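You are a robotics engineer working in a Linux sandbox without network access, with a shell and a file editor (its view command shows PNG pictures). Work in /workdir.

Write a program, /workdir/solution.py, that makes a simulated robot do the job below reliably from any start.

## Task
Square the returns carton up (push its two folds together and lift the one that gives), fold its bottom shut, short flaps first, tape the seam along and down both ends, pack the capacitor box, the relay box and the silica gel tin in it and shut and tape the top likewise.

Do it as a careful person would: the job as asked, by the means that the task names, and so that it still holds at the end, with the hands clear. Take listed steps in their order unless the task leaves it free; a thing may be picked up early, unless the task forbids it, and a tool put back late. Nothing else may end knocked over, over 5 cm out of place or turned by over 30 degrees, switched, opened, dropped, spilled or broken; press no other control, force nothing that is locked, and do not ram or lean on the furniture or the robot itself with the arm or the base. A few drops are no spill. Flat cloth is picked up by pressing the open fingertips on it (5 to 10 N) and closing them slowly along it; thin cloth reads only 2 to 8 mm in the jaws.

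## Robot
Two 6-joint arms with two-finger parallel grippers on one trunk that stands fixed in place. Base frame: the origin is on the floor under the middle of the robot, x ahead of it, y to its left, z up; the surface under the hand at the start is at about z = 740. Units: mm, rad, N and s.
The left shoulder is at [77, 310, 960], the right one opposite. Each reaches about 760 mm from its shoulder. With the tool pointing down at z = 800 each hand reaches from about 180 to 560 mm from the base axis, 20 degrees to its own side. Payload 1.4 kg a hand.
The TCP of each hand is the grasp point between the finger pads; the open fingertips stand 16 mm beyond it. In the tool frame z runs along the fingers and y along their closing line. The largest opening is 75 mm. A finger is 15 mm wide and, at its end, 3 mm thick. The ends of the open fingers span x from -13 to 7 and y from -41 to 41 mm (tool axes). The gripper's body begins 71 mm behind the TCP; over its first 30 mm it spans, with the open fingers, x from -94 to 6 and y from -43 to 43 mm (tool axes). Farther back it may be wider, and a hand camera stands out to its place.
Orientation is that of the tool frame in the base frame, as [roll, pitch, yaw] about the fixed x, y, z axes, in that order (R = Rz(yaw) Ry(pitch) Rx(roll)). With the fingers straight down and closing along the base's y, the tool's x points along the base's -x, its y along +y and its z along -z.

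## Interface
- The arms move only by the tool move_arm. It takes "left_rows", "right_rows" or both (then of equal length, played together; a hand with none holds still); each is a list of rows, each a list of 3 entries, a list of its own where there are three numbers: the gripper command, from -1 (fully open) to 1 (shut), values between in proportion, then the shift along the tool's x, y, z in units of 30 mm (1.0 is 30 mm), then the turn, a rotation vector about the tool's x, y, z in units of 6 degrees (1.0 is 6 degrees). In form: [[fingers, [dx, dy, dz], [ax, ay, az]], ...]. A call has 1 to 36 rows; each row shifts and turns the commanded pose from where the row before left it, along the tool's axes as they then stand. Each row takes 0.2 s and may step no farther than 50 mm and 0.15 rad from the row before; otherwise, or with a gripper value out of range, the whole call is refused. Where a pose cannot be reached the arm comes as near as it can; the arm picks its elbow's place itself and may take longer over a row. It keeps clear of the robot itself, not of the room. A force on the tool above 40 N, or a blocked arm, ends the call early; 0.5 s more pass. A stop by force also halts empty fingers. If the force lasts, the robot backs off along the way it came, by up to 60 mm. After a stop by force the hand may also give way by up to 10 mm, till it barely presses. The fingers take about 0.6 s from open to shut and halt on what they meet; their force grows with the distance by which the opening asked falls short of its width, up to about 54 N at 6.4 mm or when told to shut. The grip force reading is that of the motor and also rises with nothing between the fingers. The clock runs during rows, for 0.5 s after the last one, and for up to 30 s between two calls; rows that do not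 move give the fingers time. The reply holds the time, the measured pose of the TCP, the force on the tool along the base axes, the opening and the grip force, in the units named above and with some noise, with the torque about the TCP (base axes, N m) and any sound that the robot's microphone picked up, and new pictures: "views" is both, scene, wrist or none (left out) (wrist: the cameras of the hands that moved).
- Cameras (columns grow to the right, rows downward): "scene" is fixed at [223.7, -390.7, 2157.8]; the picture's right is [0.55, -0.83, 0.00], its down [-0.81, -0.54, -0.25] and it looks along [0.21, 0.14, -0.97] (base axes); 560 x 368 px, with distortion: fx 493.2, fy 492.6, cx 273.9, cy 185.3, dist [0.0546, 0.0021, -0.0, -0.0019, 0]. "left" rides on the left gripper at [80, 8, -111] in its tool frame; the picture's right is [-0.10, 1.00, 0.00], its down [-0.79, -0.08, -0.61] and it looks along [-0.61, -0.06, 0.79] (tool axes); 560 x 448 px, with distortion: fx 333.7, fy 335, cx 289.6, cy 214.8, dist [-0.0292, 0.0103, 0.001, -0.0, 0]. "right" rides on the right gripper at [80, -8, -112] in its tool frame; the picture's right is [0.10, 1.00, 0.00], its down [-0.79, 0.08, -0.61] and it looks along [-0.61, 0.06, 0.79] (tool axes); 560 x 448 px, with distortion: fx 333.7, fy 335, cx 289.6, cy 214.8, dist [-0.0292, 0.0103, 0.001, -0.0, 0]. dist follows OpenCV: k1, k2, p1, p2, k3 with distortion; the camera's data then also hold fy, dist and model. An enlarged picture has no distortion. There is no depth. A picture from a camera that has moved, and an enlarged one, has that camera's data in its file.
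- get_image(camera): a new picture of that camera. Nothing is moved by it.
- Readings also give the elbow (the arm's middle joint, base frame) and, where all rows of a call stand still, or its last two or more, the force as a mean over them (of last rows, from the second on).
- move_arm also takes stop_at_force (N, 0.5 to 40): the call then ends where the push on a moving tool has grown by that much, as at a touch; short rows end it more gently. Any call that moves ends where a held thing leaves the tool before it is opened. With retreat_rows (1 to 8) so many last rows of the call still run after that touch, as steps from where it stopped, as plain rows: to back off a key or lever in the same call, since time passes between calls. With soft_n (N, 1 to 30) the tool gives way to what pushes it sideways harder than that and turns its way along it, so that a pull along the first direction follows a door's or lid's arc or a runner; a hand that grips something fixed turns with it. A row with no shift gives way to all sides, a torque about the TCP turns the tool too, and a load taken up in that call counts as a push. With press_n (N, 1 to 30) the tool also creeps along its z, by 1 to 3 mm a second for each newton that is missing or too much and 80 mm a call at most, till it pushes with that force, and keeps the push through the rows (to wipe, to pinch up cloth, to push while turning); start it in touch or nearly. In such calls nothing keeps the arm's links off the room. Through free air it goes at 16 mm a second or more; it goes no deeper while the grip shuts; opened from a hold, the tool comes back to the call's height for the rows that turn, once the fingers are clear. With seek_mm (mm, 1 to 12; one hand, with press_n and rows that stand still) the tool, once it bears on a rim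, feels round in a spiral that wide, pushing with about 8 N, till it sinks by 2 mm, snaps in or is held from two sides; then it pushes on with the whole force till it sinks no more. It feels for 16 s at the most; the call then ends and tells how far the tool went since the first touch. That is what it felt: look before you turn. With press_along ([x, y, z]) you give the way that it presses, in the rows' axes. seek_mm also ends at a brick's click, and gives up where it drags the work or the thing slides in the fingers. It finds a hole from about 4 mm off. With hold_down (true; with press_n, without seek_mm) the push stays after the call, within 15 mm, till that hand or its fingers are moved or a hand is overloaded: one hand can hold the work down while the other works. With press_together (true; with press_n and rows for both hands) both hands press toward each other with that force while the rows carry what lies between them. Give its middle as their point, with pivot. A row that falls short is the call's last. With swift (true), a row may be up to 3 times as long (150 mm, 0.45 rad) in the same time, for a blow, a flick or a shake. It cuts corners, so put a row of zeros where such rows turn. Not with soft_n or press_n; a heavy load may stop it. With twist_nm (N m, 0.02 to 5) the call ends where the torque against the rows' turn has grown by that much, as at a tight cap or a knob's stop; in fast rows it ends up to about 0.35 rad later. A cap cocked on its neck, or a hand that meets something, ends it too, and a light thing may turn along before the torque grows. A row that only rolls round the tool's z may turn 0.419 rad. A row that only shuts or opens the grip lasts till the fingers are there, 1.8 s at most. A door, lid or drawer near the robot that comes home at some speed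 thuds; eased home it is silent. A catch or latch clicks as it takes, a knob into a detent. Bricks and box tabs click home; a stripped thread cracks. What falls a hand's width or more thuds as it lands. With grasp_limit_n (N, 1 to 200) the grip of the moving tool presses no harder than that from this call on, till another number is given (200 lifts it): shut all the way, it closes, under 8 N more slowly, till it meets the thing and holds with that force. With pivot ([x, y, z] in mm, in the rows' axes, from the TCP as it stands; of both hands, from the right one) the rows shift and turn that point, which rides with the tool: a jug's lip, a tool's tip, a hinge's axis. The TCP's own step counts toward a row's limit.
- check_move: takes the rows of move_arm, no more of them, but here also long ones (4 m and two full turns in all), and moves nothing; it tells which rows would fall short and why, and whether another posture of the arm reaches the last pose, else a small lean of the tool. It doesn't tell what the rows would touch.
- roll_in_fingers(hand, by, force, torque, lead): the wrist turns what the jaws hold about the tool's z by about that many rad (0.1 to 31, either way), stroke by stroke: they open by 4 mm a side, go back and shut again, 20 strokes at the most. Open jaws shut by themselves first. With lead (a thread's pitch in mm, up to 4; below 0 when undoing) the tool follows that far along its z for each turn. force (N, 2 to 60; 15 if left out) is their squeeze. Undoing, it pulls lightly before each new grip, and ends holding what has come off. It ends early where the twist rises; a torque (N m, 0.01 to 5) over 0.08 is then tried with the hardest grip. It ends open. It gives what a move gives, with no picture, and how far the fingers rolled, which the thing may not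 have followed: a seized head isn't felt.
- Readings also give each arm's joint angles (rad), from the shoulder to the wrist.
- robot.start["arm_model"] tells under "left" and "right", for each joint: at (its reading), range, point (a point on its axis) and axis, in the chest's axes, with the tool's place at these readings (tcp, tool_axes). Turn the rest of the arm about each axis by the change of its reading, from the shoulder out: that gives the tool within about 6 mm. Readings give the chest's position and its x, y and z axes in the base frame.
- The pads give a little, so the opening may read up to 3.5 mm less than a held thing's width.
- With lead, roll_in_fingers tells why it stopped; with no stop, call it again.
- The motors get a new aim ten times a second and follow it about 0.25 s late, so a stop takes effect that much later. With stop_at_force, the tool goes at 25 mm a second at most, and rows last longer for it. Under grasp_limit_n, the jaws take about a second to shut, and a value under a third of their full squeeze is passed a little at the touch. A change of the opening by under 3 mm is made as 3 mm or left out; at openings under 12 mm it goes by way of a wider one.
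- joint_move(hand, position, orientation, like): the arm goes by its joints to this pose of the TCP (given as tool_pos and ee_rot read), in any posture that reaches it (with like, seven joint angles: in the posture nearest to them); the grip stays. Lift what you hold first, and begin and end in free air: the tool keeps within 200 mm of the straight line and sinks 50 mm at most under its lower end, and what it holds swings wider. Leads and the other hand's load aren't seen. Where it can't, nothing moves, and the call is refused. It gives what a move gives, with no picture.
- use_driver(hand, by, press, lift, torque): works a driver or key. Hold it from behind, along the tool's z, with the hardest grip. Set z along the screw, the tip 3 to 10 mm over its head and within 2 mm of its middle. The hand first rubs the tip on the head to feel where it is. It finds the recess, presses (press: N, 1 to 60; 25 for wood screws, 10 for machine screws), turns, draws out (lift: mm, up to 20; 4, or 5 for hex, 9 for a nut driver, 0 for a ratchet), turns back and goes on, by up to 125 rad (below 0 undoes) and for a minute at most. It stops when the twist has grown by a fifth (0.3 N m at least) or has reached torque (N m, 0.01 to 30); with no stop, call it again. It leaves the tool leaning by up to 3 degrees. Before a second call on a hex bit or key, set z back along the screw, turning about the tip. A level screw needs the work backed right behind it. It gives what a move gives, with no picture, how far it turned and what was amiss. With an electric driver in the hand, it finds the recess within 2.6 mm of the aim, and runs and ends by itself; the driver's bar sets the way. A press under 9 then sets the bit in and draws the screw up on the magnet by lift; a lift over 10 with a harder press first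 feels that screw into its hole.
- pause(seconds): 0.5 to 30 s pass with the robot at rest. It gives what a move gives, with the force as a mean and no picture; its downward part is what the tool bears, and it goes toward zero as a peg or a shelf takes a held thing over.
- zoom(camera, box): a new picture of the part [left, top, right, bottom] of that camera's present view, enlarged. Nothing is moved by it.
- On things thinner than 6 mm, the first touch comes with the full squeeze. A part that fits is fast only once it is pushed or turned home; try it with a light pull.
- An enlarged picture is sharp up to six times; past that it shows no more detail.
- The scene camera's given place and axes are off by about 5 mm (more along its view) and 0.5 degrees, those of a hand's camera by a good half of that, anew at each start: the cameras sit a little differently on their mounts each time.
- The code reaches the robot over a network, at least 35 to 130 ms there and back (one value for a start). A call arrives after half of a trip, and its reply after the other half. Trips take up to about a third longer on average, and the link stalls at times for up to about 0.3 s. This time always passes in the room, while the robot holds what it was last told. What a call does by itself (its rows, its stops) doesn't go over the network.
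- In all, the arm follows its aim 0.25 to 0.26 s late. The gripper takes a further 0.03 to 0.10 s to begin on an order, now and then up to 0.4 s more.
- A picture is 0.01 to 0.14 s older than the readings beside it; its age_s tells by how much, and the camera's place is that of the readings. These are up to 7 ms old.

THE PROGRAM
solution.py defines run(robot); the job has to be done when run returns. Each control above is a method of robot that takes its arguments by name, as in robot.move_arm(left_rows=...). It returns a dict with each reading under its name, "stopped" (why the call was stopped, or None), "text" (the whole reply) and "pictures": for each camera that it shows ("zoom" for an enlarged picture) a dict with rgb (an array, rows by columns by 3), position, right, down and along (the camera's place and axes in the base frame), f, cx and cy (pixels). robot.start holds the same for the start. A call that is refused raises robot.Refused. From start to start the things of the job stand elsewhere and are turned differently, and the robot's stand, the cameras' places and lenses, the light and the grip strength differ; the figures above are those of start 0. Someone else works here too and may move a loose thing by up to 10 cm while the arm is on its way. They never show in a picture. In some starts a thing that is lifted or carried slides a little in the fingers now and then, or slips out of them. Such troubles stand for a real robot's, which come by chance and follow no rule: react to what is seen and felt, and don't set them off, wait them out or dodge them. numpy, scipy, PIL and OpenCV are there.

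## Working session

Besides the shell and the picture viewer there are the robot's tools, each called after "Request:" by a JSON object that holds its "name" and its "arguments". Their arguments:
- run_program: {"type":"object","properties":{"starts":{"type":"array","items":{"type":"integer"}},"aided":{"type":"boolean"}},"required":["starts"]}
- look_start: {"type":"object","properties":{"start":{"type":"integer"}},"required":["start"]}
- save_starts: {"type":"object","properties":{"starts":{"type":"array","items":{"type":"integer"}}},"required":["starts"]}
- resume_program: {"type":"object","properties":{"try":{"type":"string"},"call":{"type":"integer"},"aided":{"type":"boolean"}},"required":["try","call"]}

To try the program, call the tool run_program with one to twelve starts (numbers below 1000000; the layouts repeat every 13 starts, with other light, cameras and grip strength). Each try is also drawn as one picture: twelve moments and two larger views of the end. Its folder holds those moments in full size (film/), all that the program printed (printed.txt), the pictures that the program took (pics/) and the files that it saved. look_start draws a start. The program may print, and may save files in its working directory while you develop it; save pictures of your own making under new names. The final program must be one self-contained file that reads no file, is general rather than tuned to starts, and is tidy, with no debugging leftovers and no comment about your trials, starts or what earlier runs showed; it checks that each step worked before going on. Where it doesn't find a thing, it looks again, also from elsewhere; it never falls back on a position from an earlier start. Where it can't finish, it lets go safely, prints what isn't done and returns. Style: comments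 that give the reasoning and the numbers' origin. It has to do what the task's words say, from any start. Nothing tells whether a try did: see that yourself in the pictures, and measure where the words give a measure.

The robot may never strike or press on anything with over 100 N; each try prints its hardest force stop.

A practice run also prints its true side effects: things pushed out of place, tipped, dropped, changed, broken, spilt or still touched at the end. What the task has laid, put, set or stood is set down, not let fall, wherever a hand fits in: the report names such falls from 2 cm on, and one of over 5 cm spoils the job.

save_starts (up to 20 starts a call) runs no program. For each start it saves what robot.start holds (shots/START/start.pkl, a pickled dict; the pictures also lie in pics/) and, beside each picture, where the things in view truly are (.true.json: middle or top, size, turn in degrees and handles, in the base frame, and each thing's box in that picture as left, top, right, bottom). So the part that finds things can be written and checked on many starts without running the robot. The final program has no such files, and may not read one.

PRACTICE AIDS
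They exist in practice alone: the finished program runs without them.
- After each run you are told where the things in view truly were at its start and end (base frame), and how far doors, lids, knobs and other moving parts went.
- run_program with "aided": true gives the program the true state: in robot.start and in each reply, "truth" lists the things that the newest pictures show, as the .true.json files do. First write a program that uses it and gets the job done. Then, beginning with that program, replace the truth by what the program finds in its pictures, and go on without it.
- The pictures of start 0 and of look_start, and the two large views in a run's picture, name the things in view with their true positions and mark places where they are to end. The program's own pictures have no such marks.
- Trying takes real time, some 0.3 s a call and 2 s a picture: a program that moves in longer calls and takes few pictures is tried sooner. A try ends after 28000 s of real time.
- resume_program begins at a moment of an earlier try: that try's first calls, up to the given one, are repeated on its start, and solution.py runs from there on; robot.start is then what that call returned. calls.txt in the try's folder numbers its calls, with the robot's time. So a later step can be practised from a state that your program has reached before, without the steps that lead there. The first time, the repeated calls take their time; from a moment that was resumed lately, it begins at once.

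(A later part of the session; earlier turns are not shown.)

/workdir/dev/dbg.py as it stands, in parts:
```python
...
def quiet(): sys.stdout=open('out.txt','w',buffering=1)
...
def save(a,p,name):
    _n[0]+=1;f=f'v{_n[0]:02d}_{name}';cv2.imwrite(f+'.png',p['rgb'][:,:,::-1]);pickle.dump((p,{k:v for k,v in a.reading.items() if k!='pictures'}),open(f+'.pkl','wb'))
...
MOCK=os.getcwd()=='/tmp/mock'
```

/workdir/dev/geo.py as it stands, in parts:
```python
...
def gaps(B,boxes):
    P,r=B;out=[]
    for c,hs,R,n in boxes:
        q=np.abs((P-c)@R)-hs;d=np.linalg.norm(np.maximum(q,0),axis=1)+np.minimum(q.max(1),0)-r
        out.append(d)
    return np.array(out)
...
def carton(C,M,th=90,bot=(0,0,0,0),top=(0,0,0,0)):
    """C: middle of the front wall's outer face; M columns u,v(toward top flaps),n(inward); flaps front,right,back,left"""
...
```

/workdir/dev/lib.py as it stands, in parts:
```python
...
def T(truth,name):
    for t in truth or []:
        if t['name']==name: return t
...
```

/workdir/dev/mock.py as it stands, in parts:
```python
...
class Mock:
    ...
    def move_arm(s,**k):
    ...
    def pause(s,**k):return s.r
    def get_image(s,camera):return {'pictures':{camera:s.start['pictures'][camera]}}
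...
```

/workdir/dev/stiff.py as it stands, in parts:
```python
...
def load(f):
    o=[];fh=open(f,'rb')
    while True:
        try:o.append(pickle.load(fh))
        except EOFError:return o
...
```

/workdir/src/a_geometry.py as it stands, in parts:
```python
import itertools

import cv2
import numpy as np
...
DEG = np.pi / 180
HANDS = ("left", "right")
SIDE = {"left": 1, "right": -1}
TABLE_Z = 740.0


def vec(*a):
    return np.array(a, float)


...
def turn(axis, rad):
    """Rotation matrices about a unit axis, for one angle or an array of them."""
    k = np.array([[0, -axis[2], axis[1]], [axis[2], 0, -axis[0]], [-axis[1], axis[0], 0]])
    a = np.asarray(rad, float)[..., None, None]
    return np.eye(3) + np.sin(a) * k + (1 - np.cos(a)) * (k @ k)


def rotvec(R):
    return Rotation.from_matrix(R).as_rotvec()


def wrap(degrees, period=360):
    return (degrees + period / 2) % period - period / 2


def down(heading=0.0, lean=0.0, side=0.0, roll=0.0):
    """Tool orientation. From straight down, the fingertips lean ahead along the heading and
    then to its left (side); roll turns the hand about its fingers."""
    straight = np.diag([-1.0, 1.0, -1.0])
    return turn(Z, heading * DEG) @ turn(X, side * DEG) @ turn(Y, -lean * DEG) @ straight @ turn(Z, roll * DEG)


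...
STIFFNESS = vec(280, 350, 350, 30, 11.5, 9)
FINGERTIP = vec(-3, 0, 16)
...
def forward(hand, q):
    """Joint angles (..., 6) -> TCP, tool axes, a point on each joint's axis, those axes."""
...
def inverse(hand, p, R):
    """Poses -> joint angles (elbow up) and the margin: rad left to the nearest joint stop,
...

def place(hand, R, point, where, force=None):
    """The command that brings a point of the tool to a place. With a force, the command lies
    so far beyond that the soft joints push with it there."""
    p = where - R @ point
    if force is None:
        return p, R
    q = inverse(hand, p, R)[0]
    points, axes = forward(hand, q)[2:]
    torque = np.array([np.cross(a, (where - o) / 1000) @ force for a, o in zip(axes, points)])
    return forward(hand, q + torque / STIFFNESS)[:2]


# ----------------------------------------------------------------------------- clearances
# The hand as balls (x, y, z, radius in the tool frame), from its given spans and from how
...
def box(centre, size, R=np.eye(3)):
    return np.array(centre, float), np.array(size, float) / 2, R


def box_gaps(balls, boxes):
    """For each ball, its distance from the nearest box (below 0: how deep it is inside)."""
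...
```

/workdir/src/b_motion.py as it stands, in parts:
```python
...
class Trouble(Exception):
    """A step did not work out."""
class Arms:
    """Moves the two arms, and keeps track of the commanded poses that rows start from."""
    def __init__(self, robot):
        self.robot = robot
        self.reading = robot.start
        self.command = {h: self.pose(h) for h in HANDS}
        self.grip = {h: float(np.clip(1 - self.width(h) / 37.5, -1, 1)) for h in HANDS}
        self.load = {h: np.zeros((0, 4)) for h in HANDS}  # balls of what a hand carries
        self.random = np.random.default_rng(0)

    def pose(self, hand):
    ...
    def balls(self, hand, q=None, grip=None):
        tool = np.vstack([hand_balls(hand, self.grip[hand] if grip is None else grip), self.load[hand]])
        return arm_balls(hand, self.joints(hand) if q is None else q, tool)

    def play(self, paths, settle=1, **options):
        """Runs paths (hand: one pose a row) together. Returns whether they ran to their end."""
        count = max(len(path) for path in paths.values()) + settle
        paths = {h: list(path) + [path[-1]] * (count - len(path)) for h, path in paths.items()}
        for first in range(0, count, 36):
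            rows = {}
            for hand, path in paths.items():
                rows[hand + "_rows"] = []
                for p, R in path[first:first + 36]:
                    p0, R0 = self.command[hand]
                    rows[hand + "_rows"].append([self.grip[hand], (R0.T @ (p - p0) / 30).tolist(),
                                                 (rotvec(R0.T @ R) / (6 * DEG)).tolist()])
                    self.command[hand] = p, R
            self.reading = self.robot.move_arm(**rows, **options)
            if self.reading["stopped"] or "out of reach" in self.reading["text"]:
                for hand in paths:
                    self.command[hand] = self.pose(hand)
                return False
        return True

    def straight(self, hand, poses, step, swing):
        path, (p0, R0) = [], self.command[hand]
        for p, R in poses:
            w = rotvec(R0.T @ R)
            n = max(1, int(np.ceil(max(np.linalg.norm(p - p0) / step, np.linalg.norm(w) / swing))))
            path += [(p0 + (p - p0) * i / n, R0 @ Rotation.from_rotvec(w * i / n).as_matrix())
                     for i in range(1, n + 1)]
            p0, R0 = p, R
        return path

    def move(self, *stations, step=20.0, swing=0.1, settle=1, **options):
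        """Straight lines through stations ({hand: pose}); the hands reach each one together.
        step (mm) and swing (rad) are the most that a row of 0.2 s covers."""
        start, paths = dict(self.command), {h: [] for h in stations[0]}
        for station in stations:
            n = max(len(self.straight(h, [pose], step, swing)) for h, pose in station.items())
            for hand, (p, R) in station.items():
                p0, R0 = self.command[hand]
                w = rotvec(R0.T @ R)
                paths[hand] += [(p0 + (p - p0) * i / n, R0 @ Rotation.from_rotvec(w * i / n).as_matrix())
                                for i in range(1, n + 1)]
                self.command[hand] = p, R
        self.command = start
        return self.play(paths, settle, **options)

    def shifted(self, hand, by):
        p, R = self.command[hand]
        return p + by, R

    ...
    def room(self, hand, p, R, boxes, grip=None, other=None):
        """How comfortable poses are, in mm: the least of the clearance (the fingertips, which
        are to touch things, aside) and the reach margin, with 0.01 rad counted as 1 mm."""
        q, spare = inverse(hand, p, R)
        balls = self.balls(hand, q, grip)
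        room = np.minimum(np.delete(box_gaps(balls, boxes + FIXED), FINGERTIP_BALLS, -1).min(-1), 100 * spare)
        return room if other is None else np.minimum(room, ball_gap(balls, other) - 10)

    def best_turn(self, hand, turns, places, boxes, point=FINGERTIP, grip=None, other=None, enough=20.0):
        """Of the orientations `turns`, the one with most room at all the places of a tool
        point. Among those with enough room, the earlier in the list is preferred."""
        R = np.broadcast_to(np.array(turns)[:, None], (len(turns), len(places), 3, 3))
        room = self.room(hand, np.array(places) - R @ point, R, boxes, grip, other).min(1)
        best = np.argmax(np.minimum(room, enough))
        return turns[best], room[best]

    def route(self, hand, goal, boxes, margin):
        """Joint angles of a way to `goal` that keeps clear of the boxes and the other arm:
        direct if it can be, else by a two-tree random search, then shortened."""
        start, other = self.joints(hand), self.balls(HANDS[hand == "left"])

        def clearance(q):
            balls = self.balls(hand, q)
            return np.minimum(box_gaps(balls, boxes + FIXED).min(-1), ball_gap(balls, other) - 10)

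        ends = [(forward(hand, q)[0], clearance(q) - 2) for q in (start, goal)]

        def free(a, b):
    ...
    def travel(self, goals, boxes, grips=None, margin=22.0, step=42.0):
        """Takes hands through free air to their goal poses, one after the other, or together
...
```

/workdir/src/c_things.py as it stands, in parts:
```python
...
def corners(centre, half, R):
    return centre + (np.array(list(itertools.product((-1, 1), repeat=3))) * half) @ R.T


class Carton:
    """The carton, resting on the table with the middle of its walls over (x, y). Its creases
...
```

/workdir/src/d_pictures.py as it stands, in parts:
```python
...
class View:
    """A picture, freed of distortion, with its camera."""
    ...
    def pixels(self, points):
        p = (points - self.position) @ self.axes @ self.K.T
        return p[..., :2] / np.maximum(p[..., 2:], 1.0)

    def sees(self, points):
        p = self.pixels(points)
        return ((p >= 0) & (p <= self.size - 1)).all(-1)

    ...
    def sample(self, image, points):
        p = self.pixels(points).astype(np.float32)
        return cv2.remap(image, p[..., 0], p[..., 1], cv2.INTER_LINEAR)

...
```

View /tmp/a.png

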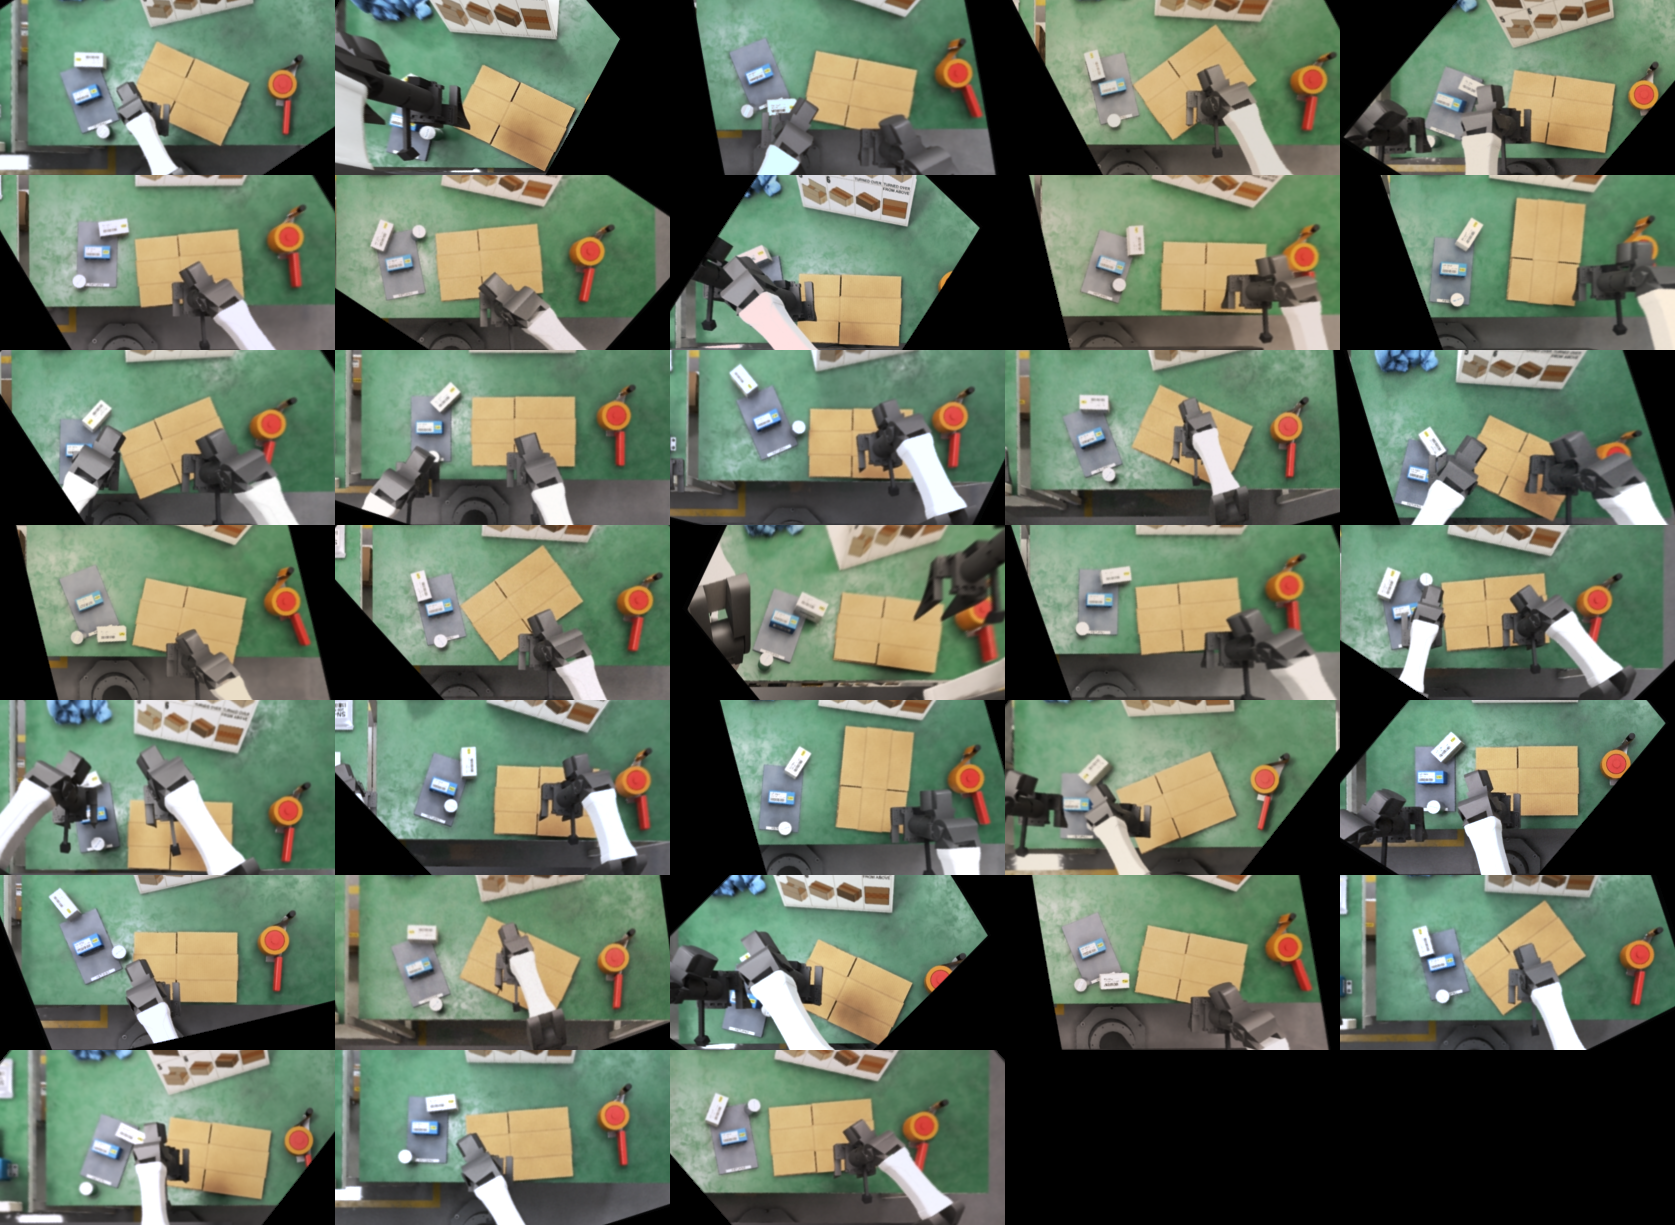

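View /tmp/b.png

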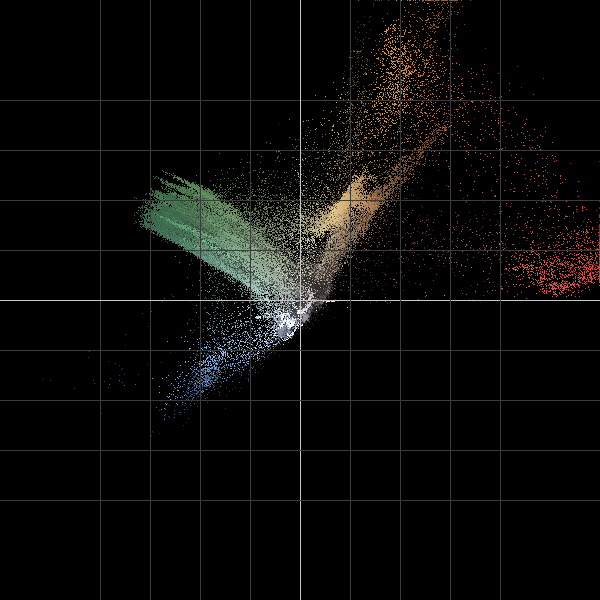

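```bash
cd /workdir; python3 - <<'E'
import re
s=open('src/a_geometry.py').read()
old=s[s.index('def place('):s.index('# ----------------------------------------------------------------------------- clearances')]
new='''def place(hand, R, point, where, force=None, weights=()):
    """The command that brings a point of the tool to a place. It lies so far beyond that the
    soft joints push with `force` there and bear the weights ((tool point, N), ...)."""
    p = where - R @ point
    loads = [(p + R @ at, newtons * Z) for at, newtons in weights] + ([] if force is None else [(where, force)])
    if not loads:
        return p, R
    q = inverse(hand, p, R)[0]
    points, axes = forward(hand, q)[2:]
    torque = sum((np.cross(axes, (at - np.array(points)) / 1000) @ f for at, f in loads))
    return forward(hand, q + torque / STIFFNESS)[:2]


def tip(hand, R, where, force=None):
    return place(hand, R, FINGERTIP, where, force)


'''
s=s.replace(old,new).replace('SIDE = {"left": 1, "right": -1}\n','SIDE = {"left": 1, "right": -1}\nOTHER = {"left": "right", "right": "left"}\n')
open('src/a_geometry.py','w').write(s)
s=open('src/b_motion.py').read()
s=s.replace('self.balls(HANDS[hand == "left"])','self.balls(OTHER[hand])')
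s=s.replace('''        self.random = np.random.default_rng(0)
''','''        self.sounds = []
        self.random = np.random.default_rng(0)
''')
s=s.replace('''            self.reading = self.robot.move_arm(**rows, **options)
''','''            self.reading = self.robot.move_arm(**rows, **options)
            self.sounds += re.findall("rip|snap|thud", str(self.reading.get("heard")))
''')
old=s[s.index('    def straight('):s.index('    def shifted(')]
new='''    def move(self, *stations, step=20.0, swing=0.1, settle=1, **options):
        """Straight lines through stations ({hand: pose}); the hands reach each one together.
        step (mm) and swing (rad) are the most that a row of 0.2 s covers."""
        paths = {h: [self.command[h]] for h in stations[0]}
        for station in stations:
            legs = {h: (p - paths[h][-1][0], rotvec(paths[h][-1][1].T @ R)) for h, (p, R) in station.items()}
            n = int(max(max(np.linalg.norm(d) / step, np.linalg.norm(w) / swing) for d, w in legs.values())) + 1
            for hand, (d, w) in legs.items():
                p, R = paths[hand][-1]
                paths[hand] += [(p + d * i / n, R @ Rotation.from_rotvec(w * i / n).as_matrix())
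                                for i in range(1, n + 1)]
        return self.play({h: path[1:] for h, path in paths.items()}, settle, **options)

    def wait(self, seconds):
        self.reading = self.robot.pause(seconds=seconds)

'''
s=s.replace(old,new)
old=s[s.index('    def best_turn('):s.index('    def route(')]
new='''    def least_room(self, hand, poses, boxes, grip=None, other=None):
        p, R = (np.array(part) for part in zip(*poses))
        return self.room(hand, p, R, boxes, grip, other).min()

'''
s=s.replace(old,new)
open('src/b_motion.py','w').write(s)
s=open('src/a_geometry.py').read().replace('import itertools\n','import itertools\nimport re\n');open('src/a_geometry.py','w').write(s)
E
cat >> src/c_things.py <<'E'


class Good:
    """One of the things to be packed: the middle of its body, its yaw and its size."""

    def __init__(self, name, centre, yaw, size):
        self.name, self.centre, self.yaw, self.size = name, centre, yaw, size

    def boxes(self):
        return [box(self.centre, self.size, turn(Z, self.yaw * DEG))]


class Gun:
    """The tape gun lying on its side. In its own frame x runs from the handle to the head and
    z is up; the sizes were measured in the pictures."""
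    ROLLER = vec(138, -48, 0)
    HANDLE_Y = -17.0
    BALLS = vec([-135, -17, 0, 22], [-100, -17, 0, 20], [29, 0, 0, 62], [100, -15, 0, 30], [138, -44, 0, 27])

    def __init__(self, x, y, yaw):
        self.x, self.y, self.yaw = x, y, yaw
        self.centre, self.axes = vec(x, y, TABLE_Z + 29), turn(Z, yaw * DEG)

    def boxes(self):
        return [box(self.centre + self.axes @ middle, size, self.axes)
                for middle, size in (((29, 0, 0), (115, 115, 58)), ((120, -30, 0), (70, 65, 58)),
                                     ((-90, self.HANDLE_Y, 0), (130, 24, 40)))]
E
cat >> src/d_pictures.py <<'E'


def grid(xs, ys, z=TABLE_Z):
    return np.stack(np.meshgrid(xs, ys, [z], indexing="ij"), -1)[:, :, 0]


def opened(mask, size):
    disc = cv2.getStructuringElement(cv2.MORPH_ELLIPSE, (size, size))
    return cv2.morphologyEx(mask.astype(np.uint8), cv2.MORPH_OPEN, disc) > 0


def blobs(mask, least):
    """The connected parts of a mask that have at least so many pixels, the largest first."""
    count, labels, stats, _ = cv2.connectedComponentsWithStats(mask.astype(np.uint8))
    areas = stats[:, cv2.CC_STAT_AREA]
    return [labels == i for i in np.argsort(-areas) if i and areas[i] >= least]


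# The table as far as the arms work on it, in cells of 4 mm.
CELL = 4.0
MAP = grid(np.arange(140, 820, CELL), np.arange(-800, 500, CELL))
# The tones of the carton's board in a picture whose greys are neutral.
CARD_TONE = vec(0.17, -0.40, 0.0)


def colour_cast(view):
    """What has to be taken from a camera's tones to make greys neutral. The carton is the only
    large tan thing on the table in front of the robot, so it serves as the reference."""
    places = grid(np.arange(200, 640, CELL), np.arange(-480, 150, CELL))
    tones = view.sample(view.tones(), places)[view.sees(places)]
    red, blue, light = tones.T
    card = (red - blue > 0.3) & (blue < -0.1) & (red > -0.15) & (red < 0.6) & (light > 4.4)
    if card.sum() < 500:
        raise Trouble("no carton in sight")
    for _ in range(3):
        card = (np.abs(tones - np.median(tones[card], 0)) < vec(0.1, 0.1, 0.4)).all(-1)
    return np.median(tones[card], 0) - CARD_TONE


class Table:
    """Where the table's mat is bare, and what stands up behind the work."""

    def __init__(self, view, cast, carton):
        red, blue, _ = np.moveaxis(view.sample(view.tones(1.5) - cast.astype(np.float32), MAP), -1, 0)
        mat = (red < -0.07) & (blue < 0.03) & view.sees(MAP)
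        mat |= box_gaps((MAP, 0), carton.boxes()) < 16
        # The near edge: the first row of the map that is mostly table.
        edge = np.argmax(mat.sum(1) > 0.6 * np.percentile(mat.sum(1), 80))
        taken = opened(~mat & view.sees(MAP), 7)
        taken[:edge] = False
        self.edge = MAP[edge, 0, 0]
        self.gaps = CELL * cv2.distanceTransform((~taken).astype(np.uint8), cv2.DIST_L2, 5)
        # What reaches in from behind (the leaflet on its stand) may be as tall as that, 280 mm.
        self.tall = []
        for part in blobs(taken & (MAP[..., 0] > 560) & (MAP[..., 1] > -700) & (MAP[..., 1] < 130), 300):
            if part[-3:].any():
                middle, size, angle = cv2.minAreaRect(MAP[part][:, :2].astype(np.float32))
                self.tall.append(box((*middle, TABLE_Z + 140), (*size, 280), turn(Z, angle * DEG)))

    def gap(self, points):
        """The distance from these places to the nearest that was not bare."""
        cells = np.round((points[..., :2] - MAP[0, 0, :2]) / CELL).astype(int)
        i, j = np.moveaxis(np.clip(cells, 0, np.array(self.gaps.shape) - 1), -1, 0)
        return self.gaps[i, j]
E
cat > dev/lay.py <<'E'
# layouts from the saved truths (development only)
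import json,glob
def layout(n):
    t={}
    for s in range(n%13,200,13):
        for f in glob.glob(f'/workdir/shots/{s}/pics/*.true.json'):
            x=json.load(open(f));t.update({i['name']:i for i in (x['things'] if isinstance(x,dict) else x)})
    return t
if __name__=='__main__':
    for n in range(13):
        t=layout(n);print(n,[(k[:9],t[k]['centre'],t[k]['yaw'],t[k]['tilt']) if k in t else None for k in('red tape gun','capacitor box','relay box','silica gel tin')])
E
python3 dev/lay.py
```

```text
0 [None, ('capacitor', [608.0, 157.0, 769.0], 88.0, 0), ('relay box', [476.0, 171.0, 766.0], -70.0, 0), ('silica ge', [333.0, 102.0, 767.0], -41.0, 10)]
1 [None, ('capacitor', [470.0, 149.0, 769.0], 34.0, 0), ('relay box', [350.0, 190.0, 766.0], -103.0, 0), ('silica ge', [309.0, 97.0, 768.0], 163.0, 11)]
2 [None, ('capacitor', [422.0, 82.0, 767.0], -87.0, 8), ('relay box', [549.0, 168.0, 766.0], -68.0, 0), ('silica ge', [411.0, 208.0, 770.0], -26.0, 18)]
3 [None, ('capacitor', [585.0, 170.0, 769.0], 16.0, 0), ('relay box', [505.0, 101.0, 766.0], -76.0, 0), ('silica ge', [374.0, 95.0, 771.0], 38.0, 0)]
4 [None, ('capacitor', [499.0, -38.0, 769.0], -115.0, 0), ('relay box', [448.0, 64.0, 766.0], -110.0, 0), ('silica ge', [293.0, 137.0, 763.0], 147.0, 0)]
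5 [None, ('capacitor', [630.0, 83.0, 769.0], -83.0, 0), ('relay box', [538.0, 147.0, 766.0], -92.0, 0), ('silica ge', [425.0, 216.0, 771.0], 142.0, 0)]
6 [None, ('capacitor', [599.0, 328.0, 769.0], -21.0, 0), ('relay box', [494.0, 263.0, 766.0], -79.0, 0), ('silica ge', [611.0, 190.0, 769.0], -178.0, 14)]
7 [None, ('capacitor', [507.0, 168.0, 769.0], -67.0, 0), ('relay box', [387.0, 141.0, 766.0], -81.0, 0), ('silica ge', [274.0, 119.0, 771.0], 143.0, 0)]
8 [None, ('capacitor', [573.0, 7.0, 769.0], 3.0, 0), ('relay box', [480.0, 104.0, 766.0], -108.0, 0), ('silica ge', [401.0, 76.0, 771.0], 65.0, 0)]
9 [('red tape ', [504.0, -667.0, 769.0], 16.0, 0), ('capacitor', [602.0, 11.0, 768.0], -33.0, 6), ('relay box', [466.0, 74.0, 766.0], -95.0, 0), ('silica ge', [348.0, 63.0, 771.0], 110.0, 0)]
10 [None, ('capacitor', [579.0, 131.0, 769.0], 138.0, 7), ('relay box', [448.0, 200.0, 766.0], -92.0, 0), ('silica ge', [369.0, 128.0, 771.0], -112.0, 0)]
11 [None, ('capacitor', [646.0, 77.0, 769.0], -45.0, 0), ('relay box', [532.0, 140.0, 766.0], -90.0, 0), ('silica ge', [417.0, 123.0, 771.0], 75.0, 0)]
12 [None, ('capacitor', [714.0, 235.0, 765.0], -141.0, 4), ('relay box', [562.0, 145.0, 766.0], -66.0, 0), ('silica ge', [528.0, 26.0, 768.0], 131.0, 13)]
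```

```bash
cd /workdir; cat > solution.py <<'E'
import sys; sys.path.insert(0,'/workdir/dev')
from dbg import *
from lay import layout
def keep(a,r,cam,name):
    save(a,r['pictures'][cam],name);return View(r['pictures'][cam])
def zoom(a,scene,pts,name):
    p=scene.pixels(pts);lo=np.maximum(p.min(0),0);hi=np.minimum(p.max(0),scene.size)
    if (hi-lo).min()<20:return
    r=a.robot.zoom(camera='scene',box=[int(lo[0]),int(lo[1]),int(hi[0]),int(hi[1])]);a.reading=r
    return keep(a,r,'zoom',name)
def run(robot):
    quiet();a=Arms(robot);t=layout(int(os.getcwd().split('start')[-1]) if not MOCK else 3)
    W=[box((500,0,740),(600,1600,160)),box((850,-100,880),(400,800,280))]
    PARK={h:(vec(130,550*SIDE[h],1000),down(75*SIDE[h])) for h in HANDS}
    a.travel(PARK,W)
    a.reading=r=robot.get_image(camera='scene');scene=keep(a,r,'scene','full')
    k=t['returns carton'];f=Carton(*(vec(*k['centre'])+turn(Z,k['yaw']*DEG)@X*85)[:2],k['yaw']+90,0,2)
    zoom(a,scene,corners(f.middle,vec(235,165,10),np.c_[f.u,f.v,Z]),'flat')
    N=('capacitor box','relay box','silica gel tin')
    for n in N:zoom(a,scene,corners(vec(*t[n]['centre']),vec(75,75,25),np.eye(3)),n[:3])
    cast=colour_cast(scene);T=scene.sample(scene.tones()-cast.astype(np.float32),MAP+50*Z)
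    red=blobs((T[...,0]>.7)&(T[...,1]>-.5)&(MAP[...,1]<-350),40)
    G=MAP[np.any(red,0)].mean(0) if red else vec(430,-630,740)
    zoom(a,scene,corners(G+vec(40,0,30),vec(190,110,30),np.eye(3)),'gun')
    a.travel({'right':(vec(min(G[0]-30,430),G[1]+20,900),down(-10,20))},W);a.reading=r=robot.get_image(camera='right');keep(a,r,'right','wgun')
    for n in N:
        c=vec(*t[n]['centre']);hd=wrap(t[n]['yaw']+20,180)-20 if n!=N[2] else -20
        for ln in(10,25,40,55):
            R=down(hd,ln);p=c+25*Z-70*R[:,2]+20*Z
            if inverse('left',p,R)[1]>.05:
                a.travel({'left':(p,R)},[box((500,0,740),(600,1600,100)),W[1]]);a.reading=r=robot.get_image(camera='left');keep(a,r,'left','w'+n[:3]);break
E
export OMP_NUM_THREADS=1 OPENBLAS_NUM_THREADS=1; python3 dev/mock.py 3
```

```text
mock end 
```

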